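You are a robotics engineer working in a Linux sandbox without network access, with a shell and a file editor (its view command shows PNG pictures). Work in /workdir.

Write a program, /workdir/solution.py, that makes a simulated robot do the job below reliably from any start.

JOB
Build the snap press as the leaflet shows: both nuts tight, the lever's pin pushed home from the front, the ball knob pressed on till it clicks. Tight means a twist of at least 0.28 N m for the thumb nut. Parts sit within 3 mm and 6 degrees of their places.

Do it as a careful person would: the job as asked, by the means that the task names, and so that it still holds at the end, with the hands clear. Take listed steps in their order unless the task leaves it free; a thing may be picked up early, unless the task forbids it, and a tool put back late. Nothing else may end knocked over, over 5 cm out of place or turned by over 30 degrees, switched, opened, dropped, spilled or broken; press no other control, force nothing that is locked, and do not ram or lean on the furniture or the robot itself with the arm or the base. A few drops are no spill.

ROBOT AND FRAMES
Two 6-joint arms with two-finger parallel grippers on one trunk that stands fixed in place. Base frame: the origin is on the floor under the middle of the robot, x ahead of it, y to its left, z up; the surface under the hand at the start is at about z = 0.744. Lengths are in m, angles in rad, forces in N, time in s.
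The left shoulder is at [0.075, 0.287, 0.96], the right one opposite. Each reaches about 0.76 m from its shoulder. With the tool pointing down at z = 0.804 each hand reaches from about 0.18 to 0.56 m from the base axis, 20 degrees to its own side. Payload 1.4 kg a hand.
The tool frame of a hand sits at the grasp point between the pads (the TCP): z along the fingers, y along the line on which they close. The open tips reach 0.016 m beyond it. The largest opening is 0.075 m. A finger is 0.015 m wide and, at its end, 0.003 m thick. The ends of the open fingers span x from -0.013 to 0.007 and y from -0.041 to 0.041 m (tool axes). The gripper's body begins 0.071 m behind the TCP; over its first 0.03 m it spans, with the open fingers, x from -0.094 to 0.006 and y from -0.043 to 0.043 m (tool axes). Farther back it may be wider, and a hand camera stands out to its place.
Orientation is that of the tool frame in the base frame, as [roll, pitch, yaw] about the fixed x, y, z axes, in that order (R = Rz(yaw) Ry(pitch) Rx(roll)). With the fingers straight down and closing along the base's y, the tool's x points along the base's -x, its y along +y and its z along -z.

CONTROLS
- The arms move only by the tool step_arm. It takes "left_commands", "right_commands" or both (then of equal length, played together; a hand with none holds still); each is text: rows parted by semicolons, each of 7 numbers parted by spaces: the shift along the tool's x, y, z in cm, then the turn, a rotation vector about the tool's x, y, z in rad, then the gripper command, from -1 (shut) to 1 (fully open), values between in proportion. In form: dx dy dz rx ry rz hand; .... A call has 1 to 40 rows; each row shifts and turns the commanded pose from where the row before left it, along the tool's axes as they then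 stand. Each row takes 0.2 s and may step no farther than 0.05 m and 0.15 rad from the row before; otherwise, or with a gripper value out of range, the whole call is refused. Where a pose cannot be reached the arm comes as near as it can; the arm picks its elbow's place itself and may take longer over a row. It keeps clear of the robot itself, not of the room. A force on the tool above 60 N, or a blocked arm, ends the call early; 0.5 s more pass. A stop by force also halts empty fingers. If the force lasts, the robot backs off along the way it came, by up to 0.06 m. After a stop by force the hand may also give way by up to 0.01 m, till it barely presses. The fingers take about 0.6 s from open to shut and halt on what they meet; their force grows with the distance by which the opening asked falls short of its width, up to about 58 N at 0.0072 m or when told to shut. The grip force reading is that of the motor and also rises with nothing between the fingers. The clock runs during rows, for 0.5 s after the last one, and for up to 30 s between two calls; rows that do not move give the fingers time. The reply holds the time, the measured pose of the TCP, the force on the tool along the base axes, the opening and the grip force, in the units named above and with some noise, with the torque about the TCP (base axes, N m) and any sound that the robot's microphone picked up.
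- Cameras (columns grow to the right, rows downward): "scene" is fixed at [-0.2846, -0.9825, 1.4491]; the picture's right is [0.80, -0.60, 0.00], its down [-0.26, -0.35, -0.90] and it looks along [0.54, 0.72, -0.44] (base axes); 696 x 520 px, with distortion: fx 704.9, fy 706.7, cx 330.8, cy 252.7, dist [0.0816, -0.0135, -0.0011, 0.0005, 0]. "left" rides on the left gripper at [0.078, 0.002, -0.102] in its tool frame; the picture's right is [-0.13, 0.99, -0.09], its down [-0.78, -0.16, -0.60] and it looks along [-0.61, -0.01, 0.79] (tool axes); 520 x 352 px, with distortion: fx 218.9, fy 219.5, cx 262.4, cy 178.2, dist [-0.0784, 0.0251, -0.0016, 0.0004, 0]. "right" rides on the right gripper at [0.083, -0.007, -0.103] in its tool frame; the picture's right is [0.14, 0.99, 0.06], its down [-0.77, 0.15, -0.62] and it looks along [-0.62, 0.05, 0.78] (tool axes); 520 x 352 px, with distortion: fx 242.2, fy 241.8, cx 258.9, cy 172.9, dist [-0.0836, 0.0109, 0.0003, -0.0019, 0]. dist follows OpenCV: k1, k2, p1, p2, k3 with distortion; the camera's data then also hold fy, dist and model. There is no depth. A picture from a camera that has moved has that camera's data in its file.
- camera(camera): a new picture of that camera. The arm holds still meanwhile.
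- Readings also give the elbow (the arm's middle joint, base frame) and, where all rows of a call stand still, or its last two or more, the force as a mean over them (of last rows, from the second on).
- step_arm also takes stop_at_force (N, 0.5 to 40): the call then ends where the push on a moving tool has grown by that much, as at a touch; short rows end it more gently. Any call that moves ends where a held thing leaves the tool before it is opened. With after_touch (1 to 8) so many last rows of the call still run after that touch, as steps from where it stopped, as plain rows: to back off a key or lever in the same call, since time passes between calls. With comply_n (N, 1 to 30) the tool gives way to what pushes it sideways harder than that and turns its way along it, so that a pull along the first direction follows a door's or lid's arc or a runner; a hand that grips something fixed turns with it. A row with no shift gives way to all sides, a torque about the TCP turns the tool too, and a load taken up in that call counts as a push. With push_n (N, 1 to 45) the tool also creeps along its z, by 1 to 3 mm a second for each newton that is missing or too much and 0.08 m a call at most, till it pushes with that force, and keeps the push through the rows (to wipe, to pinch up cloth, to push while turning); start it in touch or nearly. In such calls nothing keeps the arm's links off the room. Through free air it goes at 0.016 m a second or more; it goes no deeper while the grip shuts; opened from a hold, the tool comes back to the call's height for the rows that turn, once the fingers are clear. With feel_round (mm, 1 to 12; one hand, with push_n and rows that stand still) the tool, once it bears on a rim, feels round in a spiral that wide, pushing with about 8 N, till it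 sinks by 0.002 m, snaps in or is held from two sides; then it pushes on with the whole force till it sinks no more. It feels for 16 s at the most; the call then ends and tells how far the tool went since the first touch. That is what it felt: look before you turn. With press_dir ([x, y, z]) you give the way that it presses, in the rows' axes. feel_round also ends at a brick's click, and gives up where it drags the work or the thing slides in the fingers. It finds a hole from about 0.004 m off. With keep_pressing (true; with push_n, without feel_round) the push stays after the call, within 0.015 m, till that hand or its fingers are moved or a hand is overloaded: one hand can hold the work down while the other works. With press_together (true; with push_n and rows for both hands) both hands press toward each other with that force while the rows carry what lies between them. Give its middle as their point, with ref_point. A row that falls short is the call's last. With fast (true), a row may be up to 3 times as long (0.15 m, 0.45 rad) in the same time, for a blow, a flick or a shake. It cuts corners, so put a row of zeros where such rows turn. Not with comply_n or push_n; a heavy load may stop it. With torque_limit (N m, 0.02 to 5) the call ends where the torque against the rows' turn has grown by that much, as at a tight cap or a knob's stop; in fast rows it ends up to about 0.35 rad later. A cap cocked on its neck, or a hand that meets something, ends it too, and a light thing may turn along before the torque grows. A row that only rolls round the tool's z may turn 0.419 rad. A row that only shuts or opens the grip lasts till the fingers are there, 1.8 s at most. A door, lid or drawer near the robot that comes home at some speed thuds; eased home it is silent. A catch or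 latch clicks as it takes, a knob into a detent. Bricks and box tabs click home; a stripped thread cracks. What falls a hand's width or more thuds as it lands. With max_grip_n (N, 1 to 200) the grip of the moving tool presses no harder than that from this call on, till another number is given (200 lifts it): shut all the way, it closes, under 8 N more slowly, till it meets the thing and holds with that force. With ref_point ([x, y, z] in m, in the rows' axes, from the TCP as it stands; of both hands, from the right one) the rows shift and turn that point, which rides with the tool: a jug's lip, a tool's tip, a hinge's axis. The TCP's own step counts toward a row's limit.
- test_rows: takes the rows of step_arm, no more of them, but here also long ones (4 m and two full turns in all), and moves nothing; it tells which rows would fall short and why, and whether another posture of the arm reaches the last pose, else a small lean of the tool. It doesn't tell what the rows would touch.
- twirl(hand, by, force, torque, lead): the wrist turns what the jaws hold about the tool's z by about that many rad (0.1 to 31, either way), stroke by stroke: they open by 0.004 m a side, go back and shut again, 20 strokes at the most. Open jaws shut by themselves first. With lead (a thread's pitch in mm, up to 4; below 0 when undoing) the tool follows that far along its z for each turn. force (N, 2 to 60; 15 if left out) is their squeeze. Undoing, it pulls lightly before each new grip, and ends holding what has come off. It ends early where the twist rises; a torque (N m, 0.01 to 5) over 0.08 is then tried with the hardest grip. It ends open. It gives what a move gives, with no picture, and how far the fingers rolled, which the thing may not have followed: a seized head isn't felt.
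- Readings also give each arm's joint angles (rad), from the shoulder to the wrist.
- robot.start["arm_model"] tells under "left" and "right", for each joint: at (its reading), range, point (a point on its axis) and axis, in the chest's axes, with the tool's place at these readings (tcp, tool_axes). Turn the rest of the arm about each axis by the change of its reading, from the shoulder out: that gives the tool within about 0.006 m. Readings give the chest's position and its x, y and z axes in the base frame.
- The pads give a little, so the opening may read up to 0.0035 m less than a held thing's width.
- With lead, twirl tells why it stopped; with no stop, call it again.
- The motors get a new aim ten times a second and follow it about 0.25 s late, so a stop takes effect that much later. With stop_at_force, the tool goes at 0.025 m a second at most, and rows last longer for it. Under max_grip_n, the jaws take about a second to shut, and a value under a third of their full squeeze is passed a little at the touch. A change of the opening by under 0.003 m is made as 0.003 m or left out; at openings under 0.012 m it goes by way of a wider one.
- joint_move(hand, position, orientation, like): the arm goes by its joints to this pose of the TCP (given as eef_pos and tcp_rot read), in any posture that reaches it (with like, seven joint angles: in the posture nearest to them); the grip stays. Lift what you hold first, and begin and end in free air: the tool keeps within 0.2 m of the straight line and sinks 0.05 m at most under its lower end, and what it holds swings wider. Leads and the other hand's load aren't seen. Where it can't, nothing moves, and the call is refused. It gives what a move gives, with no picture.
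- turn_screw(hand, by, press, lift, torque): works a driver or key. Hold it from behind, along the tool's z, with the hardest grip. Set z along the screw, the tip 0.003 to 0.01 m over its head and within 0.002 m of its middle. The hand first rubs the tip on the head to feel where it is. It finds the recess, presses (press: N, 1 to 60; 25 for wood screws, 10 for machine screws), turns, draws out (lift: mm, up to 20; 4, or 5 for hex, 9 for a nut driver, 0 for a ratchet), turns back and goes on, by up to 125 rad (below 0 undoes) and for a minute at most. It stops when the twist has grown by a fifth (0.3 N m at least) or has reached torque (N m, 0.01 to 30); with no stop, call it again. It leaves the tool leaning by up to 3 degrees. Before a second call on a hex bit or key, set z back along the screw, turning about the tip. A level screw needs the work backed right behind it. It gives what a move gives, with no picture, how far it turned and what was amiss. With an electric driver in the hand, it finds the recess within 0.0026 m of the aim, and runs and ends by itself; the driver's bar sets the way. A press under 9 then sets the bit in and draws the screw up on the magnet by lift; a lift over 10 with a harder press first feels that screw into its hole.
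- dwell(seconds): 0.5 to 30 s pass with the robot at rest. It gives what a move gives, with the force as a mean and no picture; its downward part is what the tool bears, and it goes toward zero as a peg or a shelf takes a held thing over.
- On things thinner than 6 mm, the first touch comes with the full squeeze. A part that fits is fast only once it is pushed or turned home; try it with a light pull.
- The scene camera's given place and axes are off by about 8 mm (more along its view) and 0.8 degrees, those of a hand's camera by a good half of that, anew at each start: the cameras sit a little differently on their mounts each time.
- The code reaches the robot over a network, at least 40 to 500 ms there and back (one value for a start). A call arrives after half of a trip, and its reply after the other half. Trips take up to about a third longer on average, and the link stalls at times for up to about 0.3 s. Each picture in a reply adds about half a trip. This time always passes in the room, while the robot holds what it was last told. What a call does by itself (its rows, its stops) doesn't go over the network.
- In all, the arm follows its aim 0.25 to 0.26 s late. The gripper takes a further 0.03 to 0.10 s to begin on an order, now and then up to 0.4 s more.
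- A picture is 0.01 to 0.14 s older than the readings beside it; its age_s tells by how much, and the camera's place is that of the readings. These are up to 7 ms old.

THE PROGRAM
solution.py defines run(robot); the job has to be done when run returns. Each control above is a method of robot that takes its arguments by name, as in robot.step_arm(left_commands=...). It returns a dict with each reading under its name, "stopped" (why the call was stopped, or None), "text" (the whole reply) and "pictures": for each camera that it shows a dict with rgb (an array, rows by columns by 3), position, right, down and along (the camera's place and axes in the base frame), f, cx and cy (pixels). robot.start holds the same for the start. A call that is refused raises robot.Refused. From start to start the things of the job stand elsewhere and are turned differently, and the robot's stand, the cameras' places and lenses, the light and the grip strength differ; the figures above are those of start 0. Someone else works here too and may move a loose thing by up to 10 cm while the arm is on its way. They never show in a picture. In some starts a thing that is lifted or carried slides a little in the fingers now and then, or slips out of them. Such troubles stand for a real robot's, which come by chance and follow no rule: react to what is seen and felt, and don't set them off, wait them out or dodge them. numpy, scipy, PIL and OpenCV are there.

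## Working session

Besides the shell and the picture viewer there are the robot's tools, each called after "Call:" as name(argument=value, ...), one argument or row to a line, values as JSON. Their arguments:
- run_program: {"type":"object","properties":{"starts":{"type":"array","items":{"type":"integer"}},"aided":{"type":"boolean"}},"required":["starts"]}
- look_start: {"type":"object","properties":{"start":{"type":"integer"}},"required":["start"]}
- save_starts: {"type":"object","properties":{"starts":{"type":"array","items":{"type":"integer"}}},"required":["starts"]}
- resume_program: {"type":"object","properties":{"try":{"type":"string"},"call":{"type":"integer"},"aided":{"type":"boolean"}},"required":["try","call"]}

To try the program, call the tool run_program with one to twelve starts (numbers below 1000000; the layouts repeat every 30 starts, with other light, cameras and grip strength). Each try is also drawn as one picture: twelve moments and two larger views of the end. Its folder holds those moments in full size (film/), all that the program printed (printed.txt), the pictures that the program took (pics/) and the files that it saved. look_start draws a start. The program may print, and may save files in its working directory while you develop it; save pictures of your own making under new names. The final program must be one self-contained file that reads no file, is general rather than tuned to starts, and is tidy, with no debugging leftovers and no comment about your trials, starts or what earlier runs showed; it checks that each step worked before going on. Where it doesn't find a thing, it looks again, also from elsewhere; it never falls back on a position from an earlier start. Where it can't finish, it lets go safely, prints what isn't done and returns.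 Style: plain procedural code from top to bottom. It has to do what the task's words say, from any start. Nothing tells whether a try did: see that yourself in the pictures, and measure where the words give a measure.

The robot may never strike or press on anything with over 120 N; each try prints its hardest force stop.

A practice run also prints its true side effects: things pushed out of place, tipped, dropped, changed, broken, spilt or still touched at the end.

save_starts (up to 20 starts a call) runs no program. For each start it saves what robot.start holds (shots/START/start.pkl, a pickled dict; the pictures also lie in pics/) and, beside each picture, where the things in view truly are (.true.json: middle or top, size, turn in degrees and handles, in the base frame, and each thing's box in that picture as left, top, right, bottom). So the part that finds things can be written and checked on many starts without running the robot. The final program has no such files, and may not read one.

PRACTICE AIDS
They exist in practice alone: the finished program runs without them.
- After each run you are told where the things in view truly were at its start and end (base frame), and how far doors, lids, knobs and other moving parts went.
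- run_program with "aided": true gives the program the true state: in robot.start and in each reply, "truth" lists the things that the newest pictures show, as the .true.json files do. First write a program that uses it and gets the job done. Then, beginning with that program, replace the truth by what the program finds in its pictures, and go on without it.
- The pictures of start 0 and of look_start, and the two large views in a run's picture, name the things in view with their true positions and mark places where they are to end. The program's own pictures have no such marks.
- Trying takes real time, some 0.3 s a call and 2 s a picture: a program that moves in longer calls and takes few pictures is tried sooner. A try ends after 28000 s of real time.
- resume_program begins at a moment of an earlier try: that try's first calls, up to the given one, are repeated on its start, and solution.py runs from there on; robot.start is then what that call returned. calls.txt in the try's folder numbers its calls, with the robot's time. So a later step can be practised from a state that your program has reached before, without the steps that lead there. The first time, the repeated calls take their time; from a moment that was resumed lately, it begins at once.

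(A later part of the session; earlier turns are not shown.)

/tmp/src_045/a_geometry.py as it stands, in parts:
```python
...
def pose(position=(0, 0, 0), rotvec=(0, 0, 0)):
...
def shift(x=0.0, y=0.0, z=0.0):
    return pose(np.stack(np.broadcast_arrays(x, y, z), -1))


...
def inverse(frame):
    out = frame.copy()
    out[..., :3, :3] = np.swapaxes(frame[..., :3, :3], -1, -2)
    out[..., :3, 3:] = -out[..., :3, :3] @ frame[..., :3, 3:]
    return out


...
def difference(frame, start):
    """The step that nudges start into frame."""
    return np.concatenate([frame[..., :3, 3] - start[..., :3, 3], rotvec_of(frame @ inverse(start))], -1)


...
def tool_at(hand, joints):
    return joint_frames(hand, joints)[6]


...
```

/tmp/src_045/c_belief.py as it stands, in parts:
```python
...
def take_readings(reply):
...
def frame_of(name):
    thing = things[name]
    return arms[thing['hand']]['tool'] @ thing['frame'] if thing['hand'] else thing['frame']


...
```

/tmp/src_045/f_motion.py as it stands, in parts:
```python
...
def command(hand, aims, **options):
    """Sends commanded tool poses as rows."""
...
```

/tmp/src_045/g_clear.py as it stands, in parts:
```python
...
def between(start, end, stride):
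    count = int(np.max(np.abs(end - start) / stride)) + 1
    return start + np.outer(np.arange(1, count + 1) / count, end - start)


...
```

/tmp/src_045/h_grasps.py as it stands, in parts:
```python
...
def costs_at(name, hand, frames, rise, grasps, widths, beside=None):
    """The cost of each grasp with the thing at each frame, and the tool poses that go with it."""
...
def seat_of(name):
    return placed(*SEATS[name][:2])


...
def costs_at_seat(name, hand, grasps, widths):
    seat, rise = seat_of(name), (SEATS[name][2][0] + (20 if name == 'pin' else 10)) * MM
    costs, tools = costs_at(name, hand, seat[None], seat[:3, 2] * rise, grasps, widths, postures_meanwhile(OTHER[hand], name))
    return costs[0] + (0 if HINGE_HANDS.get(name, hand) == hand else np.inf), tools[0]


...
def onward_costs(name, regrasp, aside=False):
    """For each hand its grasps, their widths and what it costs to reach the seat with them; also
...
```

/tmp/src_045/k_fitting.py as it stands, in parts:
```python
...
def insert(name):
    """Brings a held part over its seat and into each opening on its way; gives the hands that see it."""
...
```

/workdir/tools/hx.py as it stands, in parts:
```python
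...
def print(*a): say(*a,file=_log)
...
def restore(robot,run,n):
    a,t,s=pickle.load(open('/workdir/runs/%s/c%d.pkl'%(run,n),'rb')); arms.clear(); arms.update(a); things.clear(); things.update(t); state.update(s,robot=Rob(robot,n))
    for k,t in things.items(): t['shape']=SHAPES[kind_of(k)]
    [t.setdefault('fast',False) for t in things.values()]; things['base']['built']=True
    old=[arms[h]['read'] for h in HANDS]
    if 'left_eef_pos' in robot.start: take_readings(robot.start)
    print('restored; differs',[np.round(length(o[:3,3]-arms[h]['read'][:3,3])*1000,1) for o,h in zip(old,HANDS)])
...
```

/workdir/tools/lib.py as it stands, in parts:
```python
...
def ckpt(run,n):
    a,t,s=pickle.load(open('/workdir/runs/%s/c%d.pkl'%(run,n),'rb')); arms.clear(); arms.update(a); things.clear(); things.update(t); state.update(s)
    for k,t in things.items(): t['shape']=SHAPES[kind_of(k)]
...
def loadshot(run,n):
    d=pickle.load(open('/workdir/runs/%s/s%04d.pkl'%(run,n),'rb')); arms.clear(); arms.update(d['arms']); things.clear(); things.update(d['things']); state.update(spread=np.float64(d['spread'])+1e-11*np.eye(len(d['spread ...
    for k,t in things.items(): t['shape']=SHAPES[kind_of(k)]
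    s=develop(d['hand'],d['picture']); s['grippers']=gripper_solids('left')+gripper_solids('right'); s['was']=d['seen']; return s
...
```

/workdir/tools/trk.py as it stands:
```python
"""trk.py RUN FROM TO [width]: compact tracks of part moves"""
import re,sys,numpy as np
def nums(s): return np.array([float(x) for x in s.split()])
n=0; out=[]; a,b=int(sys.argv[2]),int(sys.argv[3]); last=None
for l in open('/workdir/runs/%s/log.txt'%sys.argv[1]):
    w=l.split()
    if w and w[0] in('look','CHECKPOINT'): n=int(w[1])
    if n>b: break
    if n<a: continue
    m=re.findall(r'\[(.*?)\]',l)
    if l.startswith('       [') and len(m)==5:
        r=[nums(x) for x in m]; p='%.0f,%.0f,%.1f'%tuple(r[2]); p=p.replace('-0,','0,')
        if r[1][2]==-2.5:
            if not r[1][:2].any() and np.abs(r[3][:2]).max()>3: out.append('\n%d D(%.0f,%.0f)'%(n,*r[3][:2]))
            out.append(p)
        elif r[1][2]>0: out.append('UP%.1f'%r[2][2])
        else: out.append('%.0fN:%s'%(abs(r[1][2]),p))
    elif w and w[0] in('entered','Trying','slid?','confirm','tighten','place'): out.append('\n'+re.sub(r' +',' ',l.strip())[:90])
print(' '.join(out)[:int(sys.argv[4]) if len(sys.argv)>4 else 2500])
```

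View /workdir/view/a.png

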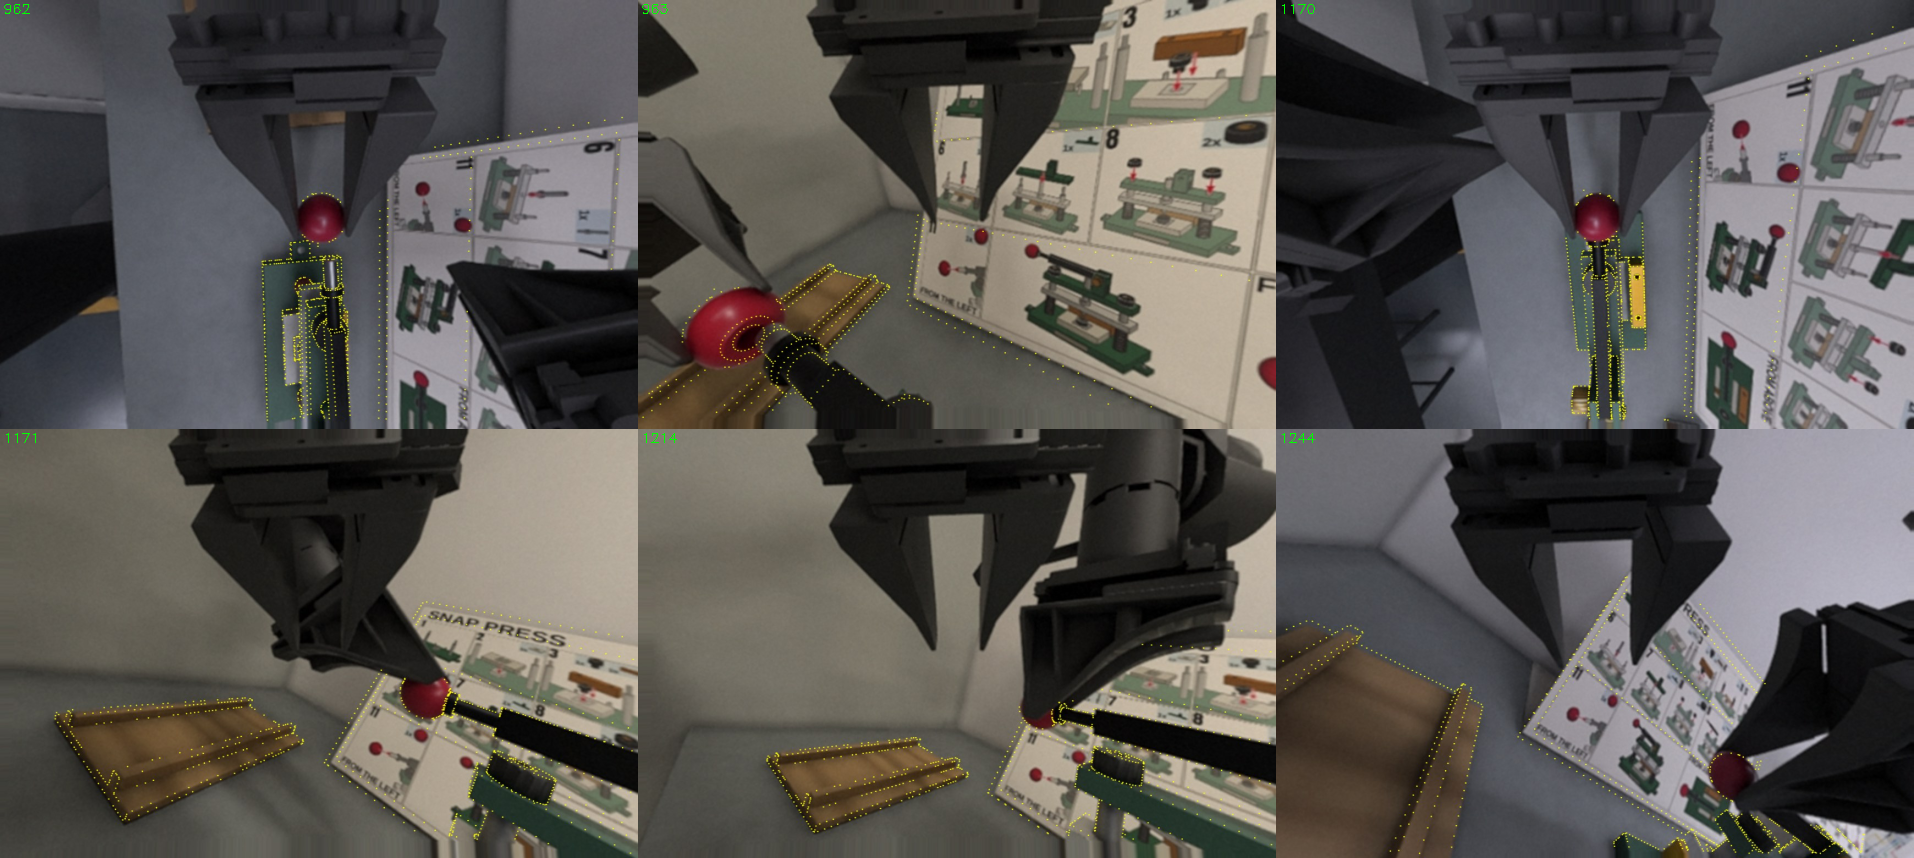

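```bash
cd /workdir; cat tools/hx.py | head -60; grep -v '^ *\[\|look\|stroke\|^grip\|^carry\|^confirm\|^DONE\|^pick\|swing' runs/045_start82/log.txt | cut -c1-150 | head -60; cd tools; python - <<'E'
from lib import *
import glob
for n in sorted(int(f.split('/c')[-1][:-4]) for f in glob.glob('/workdir/runs/045_start82/c*.pkl')):
    ckpt('045_start82',n); print(n,*[(arms[h]['bias']*1000).round() for h in HANDS])
E
```

```text
"""dev harness: counts calls, saves annotated pictures and checkpoints"""
import os; os.environ['OMP_NUM_THREADS']='1'
import lib
from lib import *
_log=open('log.txt','w',1); say=print
def print(*a): say(*a,file=_log)
lib.print=print
class Rob:
    def __init__(s,r,n=0): s.r=r; s.n=n; s.start=r.start; s.Refused=r.Refused; s.truth={}; s.last=None
    def __getattr__(s,k):
        f=getattr(s.r,k)
        def g(**a):
            o=f(**a); s.n+=1; s.last=o
            for t in o.get('truth') or []: s.truth[t['name']]=t
            if k!='camera':
                ex=[l for l in o['text'].split('\n') if l and 'joints allow' not in l and not l.startswith(('time','left_','right_','chest','stops so far','head pan'))]
                if ex or o['stopped']: print('   [%d]'%s.n,o['stopped'] or '',' | '.join(ex)[:300])
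            return o
        return g
_look=lib.look
QUIET=[0]
def look(hand,names=None):
    s=_look(hand,names); n=state['robot'].n
    pickle.dump(dict(hand=hand,picture=state['robot'].last['pictures'][hand],readings=state['readings'],arms=arms,spread=np.float32(state['spread']),things={k:{a:b for a,b in t.items() if a!='shape'} for k,t in things.items()},seen=s['seen']),open('s%04d.pkl'%n,'wb'))
    if things: cv2.imwrite('a%04d%s.jpg'%(n,hand[0]),draw(s,2),[1,88])
    if not QUIET[0]: print('   look',n,hand[0],' '.join('%s%.0f%s'%(k[:2],v*100,'!'*int(s['jolted'][k])) for k,v in s['seen'].items()))
    return s
lib.look=look
def save(tag=''):
    n=state['robot'].n; print('CHECKPOINT',n,tag,'t=%.0f'%state['readings']['time'])
    pickle.dump((arms,{k:{a:b for a,b in t.items() if a!='shape'} for k,t in things.items()},{k:v for k,v in state.items() if k not in('robot','shots')}),open('c%d.pkl'%n,'wb'))
def restore(robot,run,n):
    a,t,s=pickle.load(open('/workdir/runs/%s/c%d.pkl'%(run,n),'rb')); arms.clear(); arms.update(a); things.clear(); things.update(t); state.update(s,robot=Rob(robot,n))
    for k,t in things.items(): t['shape']=SHAPES[kind_of(k)]
    [t.setdefault('fast',False) for t in things.values()]; things['base']['built']=True
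    old=[arms[h]['read'] for h in HANDS]
    if 'left_eef_pos' in robot.start: take_readings(robot.start)
    print('restored; differs',[np.round(length(o[:3,3]-arms[h]['read'][:3,3])*1000,1) for o,h in zip(old,HANDS)])
TN={'die table':'die table','fence':'edge fence','guide bar':'guide bar','head':'press head','lever':'press lever','knob':'ball knob','rack':'pin rack','peg board':'peg board','parts board':'parts board','spring':'return spring','nut':'thumb nut','lower die':'lower die','pin':'pivot pin','ram':'ram'}
def rel(name):
    """pose of a thing against its seat, mm and degrees"""
    d=difference(inverse(seat_of(name))@frame_of(name),pose()); return np.r_[d[:3]*1000,d[3:]/DEG].round(2)
lib.rel=rel; lib.save=save
def work(first,last):
    t0=time.time()
    try:
        if first is None: survey()
        for k,step in list(enumerate(STEPS))[first:last]:
            save('%d %s'%(k,step[-1])); carry_out(*step)
        if last>=len(STEPS): say('BUILT'); print('BUILT'); stand_clear('right'); stand_clear('left')
    except Trouble as e: say(e); print('STOPPED',e); save('stop'); stand_clear('right'); stand_clear('left')
    except Exception:
        import traceback; say(traceback.format_exc()[-300:]); print('CRASH',traceback.format_exc())
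    save('end'); say(round(time.time()-t0))
CHECKPOINT 20 0 die table t=23
entered die table 1
CHECKPOINT 55 1 lower die t=98
aside head 2.4
entered lower die 1
slid? lower die [0.68 0.4 ] [0.64 0.61]
CHECKPOINT 110 2 fence t=190
aside fence 4.2
aside fence 4.1
entered fence 1
CHECKPOINT 194 3 spring 1 t=325
entered spring 1 1
CHECKPOINT 243 4 spring 2 t=406
entered spring 2 1
CHECKPOINT 292 5 guide bar t=485
entered guide bar 1
CHECKPOINT 344 6 ram t=564
entered ram 1
CHECKPOINT 378 7 head t=616
entered head 1
entered head 1
CHECKPOINT 432 8 nut 1 t=692
entered nut 1 1
tighten nut 1 left 32 0 8.0
tighten nut 1 left 32 0 3.2
CHECKPOINT 543 9 nut 2 t=983
Trying again: the left arm was stopped
entered nut 2 1
tighten nut 2 right 10 38 7.7
CHECKPOINT 747 10 pin t=1384
entered lever 1
   place [ 2.8  2.3 -1.1 -0.1  0.2  0. ]
aside pin 1000
aside lever 1000
slid? lever [0.36] [0.46 0.53]
meeting pin right 10.1 6.9 8.2 0.38
aside pin 4.7
Trying again: the lever had to be set aside for the pin
entered lever 1
   place [-0.2 -0.6 -0.3  0.2  0.3  0. ]
slid? pin [0.39 0.51] [0.55 0.58]
entered pin 1
   pressed [-0.1 -0.3  0.3 -1.2 -3.1  0.1]
CHECKPOINT 931 11 knob t=1694
Trying again: the knob does not go in
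bore 0.77 5.0 0.26
entered knob 5
entered knob 1
entered knob 1
slid? knob [0.36 0.51] [0.53 0.61]
slid? knob [0.39 0.78] [0.68 0.62]
slid? knob [0.37 0.78] [0.67 0.61]
slid? knob [0.37 0.6 ] [0.58 0.6 ]
Trying again: the knob has turned in the fingers
bore 0.31 23.0 0.71
entered knob 1
Trying again: the right arm finds no free way
Trying again: the right arm finds no free way
Trying again: the right arm finds no free way
Trying again: the right arm finds no free way
20 [ 1. -2. -2. -1. -2.  0.] [ 1. -4. -1. -1.  3.  1.]
55 [-0. -6. -1. -7. -2. -1.] [ 3. -2. -3. -1.  1.  1.]
110 [-3. -6. -7.  2. -1. -4.] [-0. -6. -5.  3.  5. -3.]
194 [-1. -9. -8.  0.  1. -3.] [ 0. -5. -4. -2. -3.  0.]
243 [-1. -9. -6.  2. -0. -2.] [-0. -7. -3. -2. -8.  2.]
292 [-2. -7. -5.  2.  0. -1.] [ 4. -7. -3.  0.  5.  2.]
344 [-2. -0. -8.  7. -1. -4.] [ 3. -6. -6.  1.  5.  2.]
378 [-2.  0. -9.  4. -0. -4.] [  4. -10.  -2.  -3.  -1.   1.]
432 [-2.  1. -8.  2.  1. -3.] [  6. -10.  -7.  -2.  -8.   3.]
543 [-1. -3. -9. -0.  3. -5.] [  6.  -5. -10.   3.   3.   2.]
747 [-0. -9. -3.  5.  4. -4.] [ 0. -3. -7.  1.  4.  0.]
931 [ -7. -20.   0.   4.  -5.  -4.] [ 2. -2. -7. -3. 11.  4.]
1280 [-17. -13.  -7. -20. -20.   2.] [ 7. -7. -5. 15. 20.  3.]
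1281 [-15. -15.  -5. -20. -20.   4.] [ 7. -7. -5. 15. 20.  3.]
```

```bash
cd /workdir; for d in runs/04[0135]_start*; do echo -n "${d#runs/} "; grep 'swing\|^pick knob' $d/log.txt | awk '/swing/{printf "%s ",$2}/pick/{printf "| "}' | cut -c1-110; echo; done | grep '[0-9]\.[0-9]'
```

```text
040_start35 | 1.5 0.5 
040_start39 | -1.9 -0.6 
040_start43 | 4.5 3.9 3.5 2.6 1.4 1.0 
040_start44 | 0.3 
040_start45 | 1.0 
040_start46 | 2.1 1.3 1.3 1.7 0.9 
040_start50 | 4.6 4.3 3.7 2.4 1.5 1.2 | 4.5 3.9 3.4 2.9 2.2 2.2 | 4.4 3.6 2.9 2.9 2.7 2.4 
040_start53 | 3.1 3.2 2.9 2.4 1.9 0.9 
041_start30 | -0.5 
041_start37 | 3.1 1.5 1.7 1.7 1.3 1.1 
041_start40 | | 1.0 
041_start48 | -0.0 
041_start52 | -0.2 
041_start54 | 1.5 1.3 1.4 1.6 1.2 1.1 
041_start56 | -0.9 
041_start57 | 0.8 
041_start58 | | -0.4 | 4.5 4.7 2.9 2.8 2.2 2.2 
041_start64 | | 0.6 
041_start66 | -1.1 0.5 
043_start63 | | 0.7 
043_start65 | 2.2 1.9 1.3 1.3 0.8 
043_start67 | 0.9 
043_start68 | 3.9 2.9 2.1 1.9 1.7 0.8 
043_start69 | -0.4 
043_start71 | 0.0 
043_start72 | -3.2 -2.1 -1.6 -1.0 -0.7 
043_start74 | 2.1 2.0 1.6 1.7 1.1 -0.3 
045_start100 | 0.1 
045_start105 | 0.3 
045_start109 | -4.2 -4.5 -3.4 -2.6 -1.6 -1.1 
045_start76 | -1.8 -1.4 0.5 
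045_start77 | | | | -2.3 -2.2 -2.0 -1.6 -1.8 -1.4 
045_start78 | | 6.1 5.7 5.3 4.5 3.6 3.0 
045_start80 | -1.4 -0.9 
045_start81 | -0.3 
045_start82 | 7.0 5.5 4.9 4.0 3.6 3.0 | 7.6 7.0 6.7 5.7 5.3 4.4 | 7.9 7.7 7.6 13.3 13.0 12.2 12.0 11.8 11.7 | | | | | | | 
045_start83 | -3.1 -3.0 -1.6 -1.3 -0.9 
045_start98 | -0.4 
```

```bash
cd /workdir; grep -n '^   \[[0-9]*\] ' runs/045_start82/log.txt | cut -c1-400; echo; grep -h '^   \[[0-9]*\] ' runs/04[0135]_start*/log.txt | sed 's/^ *\[[0-9]*\] *//; s/[0-9.]\+/N/g' | cut -c1-260 | sort | uniq -c | sort -rn | head -20; grep -c 'out of reach' runs/04[0135]_start*/log.txt | grep -v ':0'
```

```text
405:   [558]  left hand out of reach, approached as far as the arm can: row 22 (row 22: the arm would meet the other arm; short by 0.02 m and 0.07 rad)
406:   [559]  left hand out of reach, approached as far as the arm can: row 12 (row 12: the arm would meet the other arm; short by 0.036 m and 0.087 rad)
407:   [560]  left hand out of reach, approached as far as the arm can: row 1 (row 1: the arm would meet the other arm; short by 0.012 m and 0.035 rad)
602:   [920] stopped in row 2 (right hand): the arm was blocked; the commanded pose is now the measured one stopped in row 2 (right hand): the arm was blocked; the commanded pose is now the measured one
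820:   [1153]  heard: snap
906:   [1257]  right hand out of reach, approached as far as the arm can: row 3 (row 3: joint 4 at its end (1 is at the shoulder); short by 0.004 m and 0.017 rad)
923:   [1272]  right hand out of reach, approached as far as the arm can: row 3 (row 3: the arm would meet the robot's body; short by 0.003 m and 0.0 rad)
927:   [1275]  right hand out of reach, approached as far as the arm can: row 1 (row 1: the arm would meet the robot's body; short by 0.009 m and 0.035 rad)
928:   [1276]  right hand out of reach, approached as far as the arm can: row 1 (row 1: the arm would meet the robot's body; short by 0.007 m and 0.035 rad)
929:   [1278]  right hand out of reach, approached as far as the arm can: row 1 (row 1: the arm would meet the robot's body; short by 0.017 m and 0.087 rad)

     70 right hand out of reach, approached as far as the arm can: row N (row N: the arm would meet the other arm; short by N m and N rad)
     55 right hand out of reach, approached as far as the arm can: row N (row N: joint N at its end (N is at the shoulder); short by N m and N rad)
     38 heard: snap
     28 stopped in row N (left hand): the held thing left the tool; the commanded pose is now the measured one stopped in row N (left hand): the held thing left the tool; the commanded pose is now the measured one
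     18 stopped in row N (right hand): the held thing left the tool; the commanded pose is now the measured one stopped in row N (right hand): the held thing left the tool; the commanded pose is now the measured one
      8 stopped in row N (right hand): the arm was blocked; the commanded pose is now the measured one stopped in row N (right hand): the arm was blocked; the commanded pose is now the measured one
      8 left hand out of reach, approached as far as the arm can: row N (row N: joint N at its end (N is at the shoulder); short by N m and N rad)
      6 right hand out of reach, approached as far as the arm can: row N (row N: the arm would meet the robot's body; short by N m and N rad)
      6 right hand out of reach, approached as far as the arm can: row N (row N: the arm would meet the other arm; short by N m and N rad) | the right forearm leant on something, up to N N
      5 the left forearm leant on something, up to N N
      4 stopped in row N (left hand): the held thing left the tool; the commanded pose is now the measured one heard: thud | stopped in row N (left hand): the held thing left the tool; the commanded pose is now the measured one
      3 stopped in row N (right hand): the held thing left the tool; the commanded pose is now the measured one heard: thud | stopped in row N (right hand): the held thing left the tool; the commanded pose is now the measured one
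      3 stopped in row N (right hand): the arm was blocked (hand on something outside); the commanded pose is now the measured one stopped in row N (right hand): the arm was blocked (hand on something outside); the commanded pose is now the measured one
      3 left hand out of reach, approached as far as the arm can: row N (row N: the arm would meet the other arm; short by N m and N rad)
      3 heard: thud
      2 the right forearm leant on something, up to N N
      2 heard: thud, thud
      1 right hand out of reach, approached as far as the arm can: row N (row N: the arm can't take that pose from this posture; short by N m and N rad)
runs/040_start37/log.txt:60
runs/040_start40/log.txt:1
runs/040_start44/log.txt:1
runs/040_start46/log.txt:1
runs/041_start40/log.txt:10
runs/041_start49/log.txt:4
runs/043_start68/log.txt:4
runs/043_start69/log.txt:4
runs/043_start70/log.txt:19
runs/043_start72/log.txt:15
runs/043_start75/log.txt:18
runs/043_start79/log.txt:2
runs/045_start78/log.txt:2
runs/045_start82/log.txt:8
```

```bash
cd /workdir; grep 'leant' runs/04[0135]_start*/log.txt | sed 's/log.txt: *//; s/ right hand out of.*| / OOR /; s/runs.//' | cut -c1-100; cat > solution.py <<'E'
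import sys; sys.path.insert(0,'/workdir/tools')
from hx import *
def run(robot):
    restore(robot,'045_start81',20); r=state['robot']; h='left'; a=arms[h]
    P=[np.array([0.3,0.3,0.2,0.3,0,0]),np.array([-0.13,0.1,0.3,0.18,-0.68,-1.79])]
    def probe(tag):
        out=[]
        for p in P:
            m=0
            for s in (1,-1):
                command(h,tool_at(h,between(a['joints'],p+s*.05,STRIDE))); command(h,tool_at(h,np.array([p+s*.025,p,p]))); m=m+(a['joints']-p)/2
            out.append((m*1000).round())
        say(tag,*out)
    def over():
        p=np.array([0.3,0.1,-0.3,1.3,0,0]); command(h,tool_at(h,between(a['joints'],p,STRIDE)))
        ok=command(h,tool_at(h,between(p,p+[0,0,0,.45,0,0],STRIDE))); say('over',ok,a['joints'].round(3))
    probe('clean'); over(); probe('after'); over(); probe('after2')
    R=state['readings']; want=a['read']
    try:
        o=r.joint_move(hand=h,position=list(R['left_eef_pos']),orientation=list(R['left_tcp_rot']),like=list(R['left_joint angles'])); take_readings(o)
        say([l for l in o['text'].split('\n') if not l.startswith(('left_','right_','chest'))],(difference(a['read'],want)*1000).round(1)); a['aim']=want
    except Exception as e: say('refused',e)
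    probe('synced')
E
```

```text
041_start37/[810]  the left forearm leant on something, up to 8 N
041_start37/[812]  the left forearm leant on something, up to 8 N
041_start40/[989]  OOR the right forearm leant on something, up to 4 N
041_start48/[826]  the left forearm leant on something, up to 4 N
041_start48/[828]  the left forearm leant on something, up to 4 N
041_start64/[1166]  the left forearm leant on something, up to 6 N
043_start72/[631]  OOR the right forearm leant on something, up to 4 N
043_start72/[635]  OOR the right forearm leant on something, up to 8 N
043_start72/[636]  the right forearm leant on something, up to 7 N
043_start72/[637]  the right forearm leant on something, up to 10 N
043_start72/[638]  OOR the right forearm leant on something, up to 7 N
043_start72/[642]  OOR the right forearm leant on something, up to 6 N
043_start72/[647]  OOR the right forearm leant on something, up to 8 N
```

Call:
resume_program(
  try="045_start81",
  call=20,
)

```text
start 81: the program ran to its end; ended at 80 s after 37 calls; force stops 0; side effects: none; picture: runs/046_start81/film.png
truly, at the start (base frame, m): die table middle [0.58, 0.331, 0.738], turned 31.0 degrees; edge fence middle [0.615, -0.331, 0.745], turned -136.0 degrees; lower die middle [0.451, -0.264, 0.766], turned 5.0 degrees; return spring middle [0.373, -0.159, 0.779], turned -92.0 degrees; return spring middle [0.369, -0.267, 0.779], turned -92.0 degrees; guide bar middle [0.343, 0.257, 0.755], turned 115.0 degrees; ram middle [0.478, -0.373, 0.784], turned -7.0 degrees; press head middle [0.465, 0.349, 0.777], turned -70.0 degrees; press lever middle [0.415, 0.303, 0.755], turned 104.0 degrees; pivot pin middle [0.465, -0.319, 0.76], turned 175.0 degrees; thumb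 nut middle [0.371, -0.213, 0.761], turned 74.0 degrees; thumb nut middle [0.368, -0.321, 0.761], turned 104.0 degrees; ball knob middle [0.302, -0.316, 0.747], turned 87.0 degrees; peg board middle [0.37, -0.24, 0.746], turned -92.0 degrees; pin rack middle [0.465, -0.319, 0.749], turned -76.0 degrees; parts board middle [0.409, 0.292, 0.74], turned -76.0 degrees
truly, at the end (base frame, m): die table middle [0.58, 0.331, 0.738], turned 31.0 degrees; edge fence middle [0.615, -0.331, 0.745], turned -136.0 degrees; lower die middle [0.451, -0.264, 0.766], turned 5.0 degrees; return spring middle [0.373, -0.159, 0.779], turned -92.0 degrees; return spring middle [0.369, -0.267, 0.779], turned -92.0 degrees; guide bar middle [0.343, 0.257, 0.755], turned 115.0 degrees; ram middle [0.478, -0.373, 0.784], turned -7.0 degrees; press head middle [0.465, 0.349, 0.777], turned -70.0 degrees; press lever middle [0.415, 0.303, 0.755], turned 104.0 degrees; pivot pin middle [0.465, -0.319, 0.76], turned 175.0 degrees; thumb nut middle [0.371, -0.213, 0.761], turned 74.0 degrees; thumb nut middle [0.368, -0.321, 0.761], turned 104.0 degrees; ball knob middle [0.302, -0.316, 0.747], turned 87.0 degrees; tension disc middle [0.41, -0.541, 0.756], turned -116.0 degrees; pin rack middle [0.465, -0.319, 0.749], turned -76.0 degrees; felt washer middle [0.461, -0.566, 0.756], turned -116.0 degrees
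clean [-39.   2.  12.  30. -51.  15.] [-2. -1. 12. -1.  6.  1.]
over False [ 0.297  0.101 -0.285  1.527 -0.007 -0.002]
after [-34. -30.  19.  45. -50.  17.] [ 0. -2.  4. 18.  6.  6.]
over False [ 0.3    0.095 -0.279  1.525 -0.002 -0.002]
after2 [-34. -25.  16.  38. -53.  23.] [-4. -6. 12.  7.  9.  1.]
['time: 66.7'] [-0.4 -0.4  0.3 -1.6  1.2 -1. ]
synced [-34. -16.  19.  45. -56.  13.] [-4.  7.  7. -2.  7. -1.]
```

```bash
cd /workdir; cat > solution.py <<'E'
import sys; sys.path.insert(0,'/workdir/tools')
from hx import *
def run(robot):
    restore(robot,'045_start81',20); r=state['robot']; h='left'; a=arms[h]
    p=np.array([-0.13,0.1,0.3,0.18,-0.68,-1.79])
    def probe(tag):
        m=0
        for s in (1,-1,.7,-.7):
            command(h,tool_at(h,np.vstack([between(a['joints'],p+s*.05,STRIDE),[p+s*.025,p,p]]))); m=m+(a['joints']-p)/4
        say(tag,(m*1000).round())
    def far():
        q=np.array([-0.2,0.6,-0.9,0.5,0,0]); command(h,tool_at(h,between(a['joints'],q+[.1,.1,.1,.1,0,0],STRIDE))); command(h,tool_at(h,between(a['joints'],q,STRIDE/6)))
        say('lead',(difference(a['aim'],a['read'])*1000).round())
    def sync():
        R=state['readings']; a['aim']=a['read']
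        take_readings(r.joint_move(hand=h,position=list(R['left_eef_pos']),orientation=list(R['left_tcp_rot']),like=list(R['left_joint angles'])))
    probe('clean')
    for k in range(3): far(); sync()
    probe('synced')
    for k in range(1): far(); a['aim']=a['read']
    probe('unsynced'); sync(); probe('synced')
E
```

```text
(no output)
```

Call:
resume_program(
  try="045_start81",
  call=20,
)

```text
start 81: the program ran to its end; ended at 74 s after 28 calls; force stops 0; side effects: none; picture: runs/047_start81/film.png
truly, at the start (base frame, m): die table middle [0.58, 0.331, 0.738], turned 31.0 degrees; edge fence middle [0.615, -0.331, 0.745], turned -136.0 degrees; lower die middle [0.451, -0.264, 0.766], turned 5.0 degrees; return spring middle [0.373, -0.159, 0.779], turned -92.0 degrees; return spring middle [0.369, -0.267, 0.779], turned -92.0 degrees; guide bar middle [0.343, 0.257, 0.755], turned 115.0 degrees; ram middle [0.478, -0.373, 0.784], turned -7.0 degrees; press head middle [0.465, 0.349, 0.777], turned -70.0 degrees; press lever middle [0.415, 0.303, 0.755], turned 104.0 degrees; pivot pin middle [0.465, -0.319, 0.76], turned 175.0 degrees; thumb nut middle [0.371, -0.213, 0.761], turned 74.0 degrees; thumb nut middle [0.368, -0.321, 0.761], turned 104.0 degrees; ball knob middle [0.302, -0.316, 0.747], turned 87.0 degrees; peg board middle [0.37, -0.24, 0.746], turned -92.0 degrees; pin rack middle [0.465, -0.319, 0.749], turned -76.0 degrees; parts board middle [0.409, 0.292, 0.74], turned -76.0 degrees
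truly, at the end (base frame, m): die table middle [0.58, 0.331, 0.738], turned 31.0 degrees; edge fence middle [0.615, -0.331, 0.745], turned -136.0 degrees; lower die middle [0.451, -0.264, 0.766], turned 5.0 degrees; return spring middle [0.373, -0.159, 0.779], turned -92.0 degrees; return spring middle [0.369, -0.267, 0.779], turned -92.0 degrees; guide bar middle [0.343, 0.257, 0.755], turned 115.0 degrees; ram middle [0.478, -0.373, 0.784], turned -7.0 degrees; press head middle [0.465, 0.349, 0.777], turned -70.0 degrees; press lever middle [0.415, 0.303, 0.755], turned 104.0 degrees; pivot pin middle [0.465, -0.319, 0.76], turned 175.0 degrees; thumb nut middle [0.371, -0.213, 0.761], turned 74.0 degrees; thumb nut middle [0.368, -0.321, 0.761], turned 104.0 degrees; ball knob middle [0.302, -0.316, 0.747], turned 87.0 degrees; tension disc middle [0.41, -0.541, 0.756], turned -116.0 degrees; pin rack middle [0.465, -0.319, 0.749], turned -76.0 degrees; felt washer middle [0.461, -0.566, 0.756], turned -116.0 degrees
clean [2. 6. 6. 0. 4. 2.]
lead [ -3.  -1.  10.   1. -22.  -3.]
lead [ -4.  -1.  14.  -2. -31.  -4.]
lead [ -2.  -0.  15.  -3. -32.  -3.]
synced [-2.  2.  6. -1.  4.  2.]
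lead [ -1.   1.   7.  -0. -18.  -1.]
unsynced [ 6.  0.  3. -3. -1.  9.]
synced [2. 5. 5. 1. 0. 5.]
```

```bash
cd /workdir; f=runs/045_start103/log.txt; n=$(grep -n 'CHECKPOINT.* 10 pin' $f | cut -d: -f1); tail -n +$n $f | grep -v '^       \[' | awk '/look/{l=$2;next}{print l,$0}' | cut -c1-110 | head -70
```

```text
 CHECKPOINT 784 10 pin t=1433
 pick lever left 6.3 skew 0
793 grip lever left w 9.7 9.6 s 0.974 [-0.2  0.2 -0. ]
797 carry lever inf
797 aside lever 6.2
806 confirm lever [0.73] [ -78.5 -143.7 -138.2   -0.8    0.2   30. ]
806 pick lever left 6.4 skew 0
814 grip lever left w 9.7 9.6 s 0.974 [ 0.3 -0.7 -0.4]
819 carry lever inf
819 aside lever 6.3
827 confirm lever [0.76] [ -68.9 -133.2 -138.1   -1.1    0.3   30. ]
827 pick lever left 6.6 skew 0
835 grip lever left w 9.7 9.4 s 0.973 [ 0.  -1.2  0.1]
839 carry lever inf
839 aside lever 6.3
847 confirm lever [0.74] [ -78.5 -146.3 -138.1   -1.1    0.1   30. ]
847 pick lever left 6.6 skew 0
855 grip lever left w 9.7 9.6 s 0.973 [ 0.2  0.7 -0.2]
859 carry lever inf
859 aside lever 6.3
867 confirm lever [0.76] [ -80.1 -142.7 -138.1   -0.8    0.4   30.1]
867 pick lever left 6.4 skew 0
875 grip lever left w 9.7 9.4 s 0.973 [-0.5  0.3  0.5]
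879 carry lever inf
879 aside lever 6.3
887 confirm lever [0.75] [ -73.8 -148.  -138.    -1.     0.2   30. ]
887 pick lever left 6.5 skew 0
895 grip lever left w 9.7 9.6 s 0.973 [-0.4  0.4  0. ]
899 carry lever inf
899 aside lever 6.3
907 confirm lever [0.76] [ -69.3 -148.1 -138.    -0.9    0.3   29.9]
907 Trying again: the lever does not come to hand
907 pick lever left 6.5 skew 0
915 grip lever left w 9.7 9.6 s 0.973 [-1.7 -0.6  0.6]
919 carry lever inf
919 aside lever 6.4
927 confirm lever [0.73] [ -71.1 -150.5 -138.    -1.3    0.1   30.4]
927 pick lever left 6.8 skew 0
935 grip lever left w 9.7 9.6 s 0.973 [ 1.  -0.7  0.9]
939 carry lever inf
939 aside lever 6.4
947 confirm lever [0.77] [ -66.6 -150.  -138.1   -0.9    0.4   30.6]
947 pick lever left 6.5 skew 0
955 grip lever left w 9.7 9.6 s 0.973 [-1.5 -0.1  0.6]
959 carry lever inf
959 aside lever 6.3
967 confirm lever [0.74] [ -72.4 -155.  -138.    -0.9    0.4   30.6]
967 pick lever left 6.5 skew 0
975 grip lever left w 9.7 9.4 s 0.973 [-2.  -0.5  0.8]
979 carry lever inf
979 aside lever 6.5
987 confirm lever [0.73] [ -77.6 -158.4 -138.    -0.9    0.2   30.1]
987 pick lever left 6.5 skew 0
995 grip lever left w 9.7 9.6 s 0.973 [-0.7  1.   0.6]
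999 carry lever inf
999 aside lever 6.3
1007 confirm lever [0.75] [ -70.9 -145.6 -138.    -1.     0.3   30. ]
1007 pick lever left 6.6 skew 0
1015 grip lever left w 9.7 9.6 s 0.973 [ 0.9  0.8 -0.1]
1019 carry lever inf
1019 aside lever 6.3
1027 confirm lever [0.75] [ -76.  -149.4 -138.    -0.7    0.3   30. ]
1027 Trying again: the lever does not come to hand
1027 pick lever left 6.4 skew 0
1035 grip lever left w 9.7 9.6 s 0.973 [ 0.6 -0.8  0.7]
1039 carry lever inf
1039 aside lever 6.3
1047 confirm lever [0.76] [ -74.6 -150.  -138.    -1.2    0.2   29.9]
1047 pick lever left 6.8 skew 0
1055 grip lever left w 9.7 9.6 s 0.973 [-0.6 -0.6  0.4]
```

```bash
cd /workdir; f=runs/045_start103/log.txt; n=$(grep -n 'CHECKPOINT.* 10 pin' $f | cut -d: -f1); tail -n +$n $f | grep -v '^       \[' | awk '/look/{l=$2;next}{print l,$0}' | grep -v 'grip lever\|carry lever inf\|aside lever 6\|pick lever left 6\|confirm lever.* \(29\|30\)\.' | cut -c1-110 | head -60; cd tools; sed -n 38,47p lib.py; python - <<'E'
from lib import *
import lib
loadshot('045_start103',819)
o,places,fp=onward_costs('lever',True)
k=np.argsort(fp)[:4]; S=inverse(seat_of('lever'))
op=o['left']; direct=2*(op['own']+costs_at_seat('lever','left',op['grasps'],op['widths'])[0])
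def show(F):
    c=costs_at('lever','left',F[None],.02*EZ,op['grasps'],op['widths'])[0][0]; j=(c+direct).argmin(); d=difference(S@F,pose())
    print((d[:3]*1000).round(1),(d[3:]/DEG).round(1),c[j].round(1),direct[j].round(1),(op['grasps'][j]@shift(z=PAD))[:3,3].round(3),op['grasps'][j][:3,2].round(2))
for i in k: print(fp[i].round(1),end=' '); show(places[i])
loadshot('045_start103',829); show(frame_of('lever'))
for dz in (1,2,3): show(shift(z=dz*MM)@frame_of('lever'))
E
```

```text
 CHECKPOINT 784 10 pin t=1433
907 Trying again: the lever does not come to hand
1027 Trying again: the lever does not come to hand
1127 confirm lever [0.67] [ -29.7 -132.8 -138.    -0.6    0.1   60.1]
1148 Trying again: the lever does not come to hand
1148 pick lever left 7.0 skew 0
1270 Trying again: the lever does not come to hand
1290 confirm lever [0.72] [   8.4  371.5 -139.4   -1.2    0.4   89.7]
1311 confirm lever [0.69] [  22.   377.9 -139.4   -1.3    0.1   89.7]
1331 confirm lever [0.72] [  26.   381.4 -139.4   -1.4    0.3   89.6]
1351 confirm lever [0.72] [  21.2  376.4 -139.4   -1.2    0.4   89.8]
1371 confirm lever [0.72] [  20.4  376.5 -139.4   -1.1    0.2   89.7]
1391 confirm lever [0.71] [  19.   372.1 -139.4   -1.1    0.4   89.9]
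1391 Trying again: the lever does not come to hand
1411 confirm lever [0.73] [  16.1  374.9 -139.4   -1.1    0.4   89.7]
1431 confirm lever [0.71] [  14.5  376.  -139.4   -1.2    0.1   89.8]
1451 confirm lever [0.71] [  12.7  374.5 -139.4   -0.9    0.1   89.4]
1471 confirm lever [0.72] [  20.7  376.6 -139.4   -1.2    0.2   89.9]
1492 confirm lever [0.72] [  28.1  382.1 -139.4   -1.2    0.    90.5]
1513 Trying again: the lever does not come to hand
1533 confirm lever [0.7] [  22.9  375.8 -139.4   -1.3    0.2   89.8]
1554 confirm lever [0.72] [  16.5  373.9 -139.4   -1.3    0.3   89.6]
1574 confirm lever [0.72] [   7.1  376.  -139.4   -1.     0.4   89.5]
1594 confirm lever [0.72] [  24.2  379.9 -139.4   -1.3   -0.2   89.8]
1614 confirm lever [0.71] [  14.6  378.5 -139.4   -1.2    0.3   89.9]
1634 confirm lever [0.72] [  24.3  379.4 -139.4   -1.2    0.1   89.6]
1634 Trying again: the lever does not come to hand
1654 confirm lever [0.71] [   5.8  372.8 -139.5   -1.1    0.3   89.7]
1674 confirm lever [0.72] [  22.8  392.5 -139.5   -1.1    0.2   89.8]
1694 confirm lever [0.72] [  11.   371.8 -139.4   -1.1    0.2   89.6]
1714 confirm lever [0.72] [   3.2  371.4 -139.4   -1.2    0.5   89.7]
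1734 confirm lever [0.72] [  78.2  379.3 -139.4   -1.5   -0.    89.7]
1756 confirm lever [0.72] [  27.2  383.7 -139.4   -1.1   -0.1   89.7]
1756 Trying again: the lever does not come to hand
1796 confirm lever [0.72] [  25.8  382.3 -139.4   -1.1    0.2   89.6]
1816 confirm lever [0.73] [  22.7  382.  -139.5   -1.2    0.1   90. ]
1837 confirm lever [0.72] [  13.1  378.3 -139.4   -1.2    0.2   89.7]
1857 confirm lever [0.72] [  17.2  374.2 -139.4   -0.9    0.4   89.8]
1857 pick lever left 5.1 skew 0
1869 carry lever 1.9
1878 entered lever 1
1890    place [-0.5  1.5 -0.2  0.1  0.3  0.4]
1890 pick pin right 1.1 skew 0
1898 grip pin right w 17.0 16.3 s 0.973 [ 0.1 -0.3  1.4]
1902 carry pin 1.3
1938 entered pin 2
1938 carry pin 7.7
1938 aside pin 1000
1938 aside lever 4.0
1957 slid? lever [0.4] [0.5  0.74]
1957 Trying again: the lever has turned in the fingers
1957 carry lever 1.9
1967 entered lever 1
1975    place [ 1.4  3.3 -0.8 -0.7 -0.1  0.1]
1975 carry pin 4.4
1975 aside pin 1000
1978 slid? pin [0.38 0.27] [0.46 0.56]
1978 Trying again: the pin has turned in the fingers
1982 entered lever 1
1987    place [-0.2  3.4  0.   0.  -0.2  0.5]
def ckpt(run,n):
    a,t,s=pickle.load(open('/workdir/runs/%s/c%d.pkl'%(run,n),'rb')); arms.clear(); arms.update(a); things.clear(); things.update(t); state.update(s)
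    for k,t in things.items(): t['shape']=SHAPES[kind_of(k)]
def picture(path):
    p=json.load(open(path[:-4]+'.json')); p['rgb']=cv2.imread(path)[:,:,::-1]; return p
def loadshot(run,n):
    d=pickle.load(open('/workdir/runs/%s/s%04d.pkl'%(run,n),'rb')); arms.clear(); arms.update(d['arms']); things.clear(); things.update(d['things']); state.update(spread=np.float64(d['spread'])+1e-11*np.eye(len(d['spread'])),readings=d['readings'])
    for k,t in things.items(): t['shape']=SHAPES[kind_of(k)]
    s=develop(d['hand'],d['picture']); s['grippers']=gripper_solids('left')+gripper_solids('right'); s['was']=d['seen']; return s
def replay(run,c,ns):
6.3 [ -35.4 -138.  -138. ] [ 0.1 -0.1 60. ] 0.7 3.5 [0.    0.095 0.   ] [ 0.   -0.71  0.71]
6.3 [ -75.9 -151.3 -138. ] [ 0.1 -0.1 30. ] 0.7 3.5 [0.    0.095 0.   ] [ 0.   -0.71 -0.71]
6.3 [ -16.6  161.  -137.2] [ 0.1 -0.1 90. ] 0.7 3.5 [0.    0.095 0.   ] [ 0.   -0.71  0.71]
6.3 [ -84.   -46.9 -137.8] [ 0.1 -0.1 30. ] 0.7 3.5 [0.    0.095 0.   ] [ 0.   -0.71 -0.71]
[ -69.  -133.2 -138.1] [-1.4  0.4 30. ] 0.4 8.4 [0.    0.095 0.005] [ 0.   -0.71 -0.71]
[ -69.  -133.2 -137.1] [-1.4  0.4 30. ] 0.3 8.4 [0.    0.095 0.005] [ 0.   -0.71 -0.71]
[ -69.  -133.2 -136.1] [-1.4  0.4 30. ] 1.6 3.5 [0.    0.095 0.   ] [ 0.   -0.71  0.71]
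[ -69.  -133.2 -135.1] [-1.4  0.4 30. ] 0.5 3.5 [0.    0.095 0.   ] [ 0.   -0.71  0.71]
```

```bash
cd /workdir; for d in runs/045_start*; do echo -n "${d#runs/045_start}: "; n=$(grep -n 'CHECKPOINT.* 10 pin' $d/log.txt | cut -d: -f1); tail -n +$n $d/log.txt | grep 'entered pin\|pressed\|Trying.*pin\|aside pin\|slid? pin\|  place\|meeting' | sed 's/ \+/ /g; s/Trying again: the/!/; s/\(slid? pin [^]]*]\).*/\1/; s/\(place \[ *[^ ]* [^ ]* [^ ]*\).*/\1]/; s/\(pressed \[ *[^ ]* [^ ]* [^ ]*\).*/\1]/' | tr '\n' ';' | cut -c1-420; echo; done; python tools/trk.py 045_start103 1900 1940 1500
```

```text
100:  place [-0.2 1.5 0.1];entered pin 1; pressed [ 0.8 -1. 0.4];

103:  place [-0.5 1.5 -0.2];entered pin 2;aside pin 1000; place [ 1.4 3.3 -0.8];aside pin 1000;slid? pin [0.38 0.27];! pin has turned in the fingers; place [-0.2 3.4 0.];slid? pin [0.47 0.28];slid? pin [0.32 0.36];entered pin 1; pressed [ -8.7 -31.6 -7.5];

105:  place [-0.2 1. 0.7];entered pin 1; pressed [ 0. -0.3 0.2];

109:  place [-0.2 -0.2 0.];entered pin 1; pressed [ 2.3 0.8 0.8]; pressed [ 2. 1. 0.6];

76:  place [ 0.3 2.4 -0.3];slid? pin [0.74 0.33];slid? pin [0.54 0.35];! pin has turned in the fingers; place [-0.8 1.8 0.];aside pin 1000;slid? pin [0.71 0.38];slid? pin [0.63 0.36];entered pin 1; pressed [ 2.3 -6.9 16.1];! pin does not pass the lever; place [-0.6 2. -0.1];slid? pin [0.54 0.3 ];slid? pin [0.52 0.32];entered pin 2;slid? pin [0.65 0.3 ]; pressed [ 29.2 3.4 -38.6];

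77:  place [-0.6 2.1 0.1];entered pin 2; pressed [ 0.2 -0.5 1.1]; pressed [ 0.2 -0.4 1.];meeting knob left 5.3 2.2 8.5 0.38;meeting knob left 5.8 3.0 10.1 0.46;

78: meeting lever right 5.4 3.3 22.3 0.45; place [ 0.5 0.6 0.2];entered pin 2; pressed [-0.1 0.7 0.7]; pressed [-0.3 0.4 0.9];

80:  place [ 1.2 1.8 -1.];entered pin 1; pressed [ 0.9 -0.3 0.2];

81:  place [-0.8 0.9 0.1];entered pin 1; pressed [ 0.3 -0.2 -0.7];

82:  place [ 2.8 2.3 -1.1];aside pin 1000;meeting pin right 10.1 6.9 8.2 0.38;aside pin 4.7;! lever had to be set aside for the pin; place [-0.2 -0.6 -0.3];slid? pin [0.39 0.51];entered pin 1; pressed [-0.1 -0.3 0.3];

83:  place [ 0.5 1.1 -0.2];! pin has turned in the fingers; place [ 0.2 1.5 -0.4];slid? pin [0.75 0.36];! pin has turned in the fingers; place [ 0.5 1.6 -0.7];aside pin 1000;slid? pin [0.69 0.34];! pin has turned in the fingers;aside pin 1000; place [ 0.3 1.4 0.3];entered pin 1; pressed [ 0.4 -0.6 0.1];

98:  place [ 0.3 0.7 0.4];slid? pin [0.33];! pin has turned in the fingers; place [ 0.3 0.5 -0.3];slid? pin [0.56 0.32];! pin has turned in the fingers; place [ 0.3 0.9 -0.4];slid? pin [0.38 0.64];! pin has turned in the fingers;aside pin 1000; place [ 0.5 1.7 -0.];slid? pin [0.4 0.27];! pin has turned in the fingers; place [ 0.2 4.8 2.6]; place [ 1.7 6.3 -1.1]; place [ 0.1 2.3 -0.1];entered pin 2; pressed [-2.8 2.2 17.6

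0N:-8,1,33.3 
1910 D(4,-4) 0,3,29.8 0,3,30.4 0,3,30.4 0,3,30.4 -1,4,30.6 -1,3,30.5 -2,3,30.7 -3,3,30.3 -5,3,30.4 7N:-4,4,30.6 7N:-4,4,30.9 10N:-4,4,31.5 13N:-4,4,30.9 16N:-4,4,30.3 19N:-3,5,29.1 19N:-3,5,28.1 19N:-2,6,27.9 22N:-2,6,27.5 0N:1,4,25.8 
1938 D(-3,4) 0,-1,24.3 1,0,24.1 4,2,23.2 7N:4,3,24.3 7N:5,3,24.4 10N:5,3,24.2 13N:5,3,24.5 16N:5,2,23.5 19N:13,7,20.2 
entered pin 2 UP30.8
```

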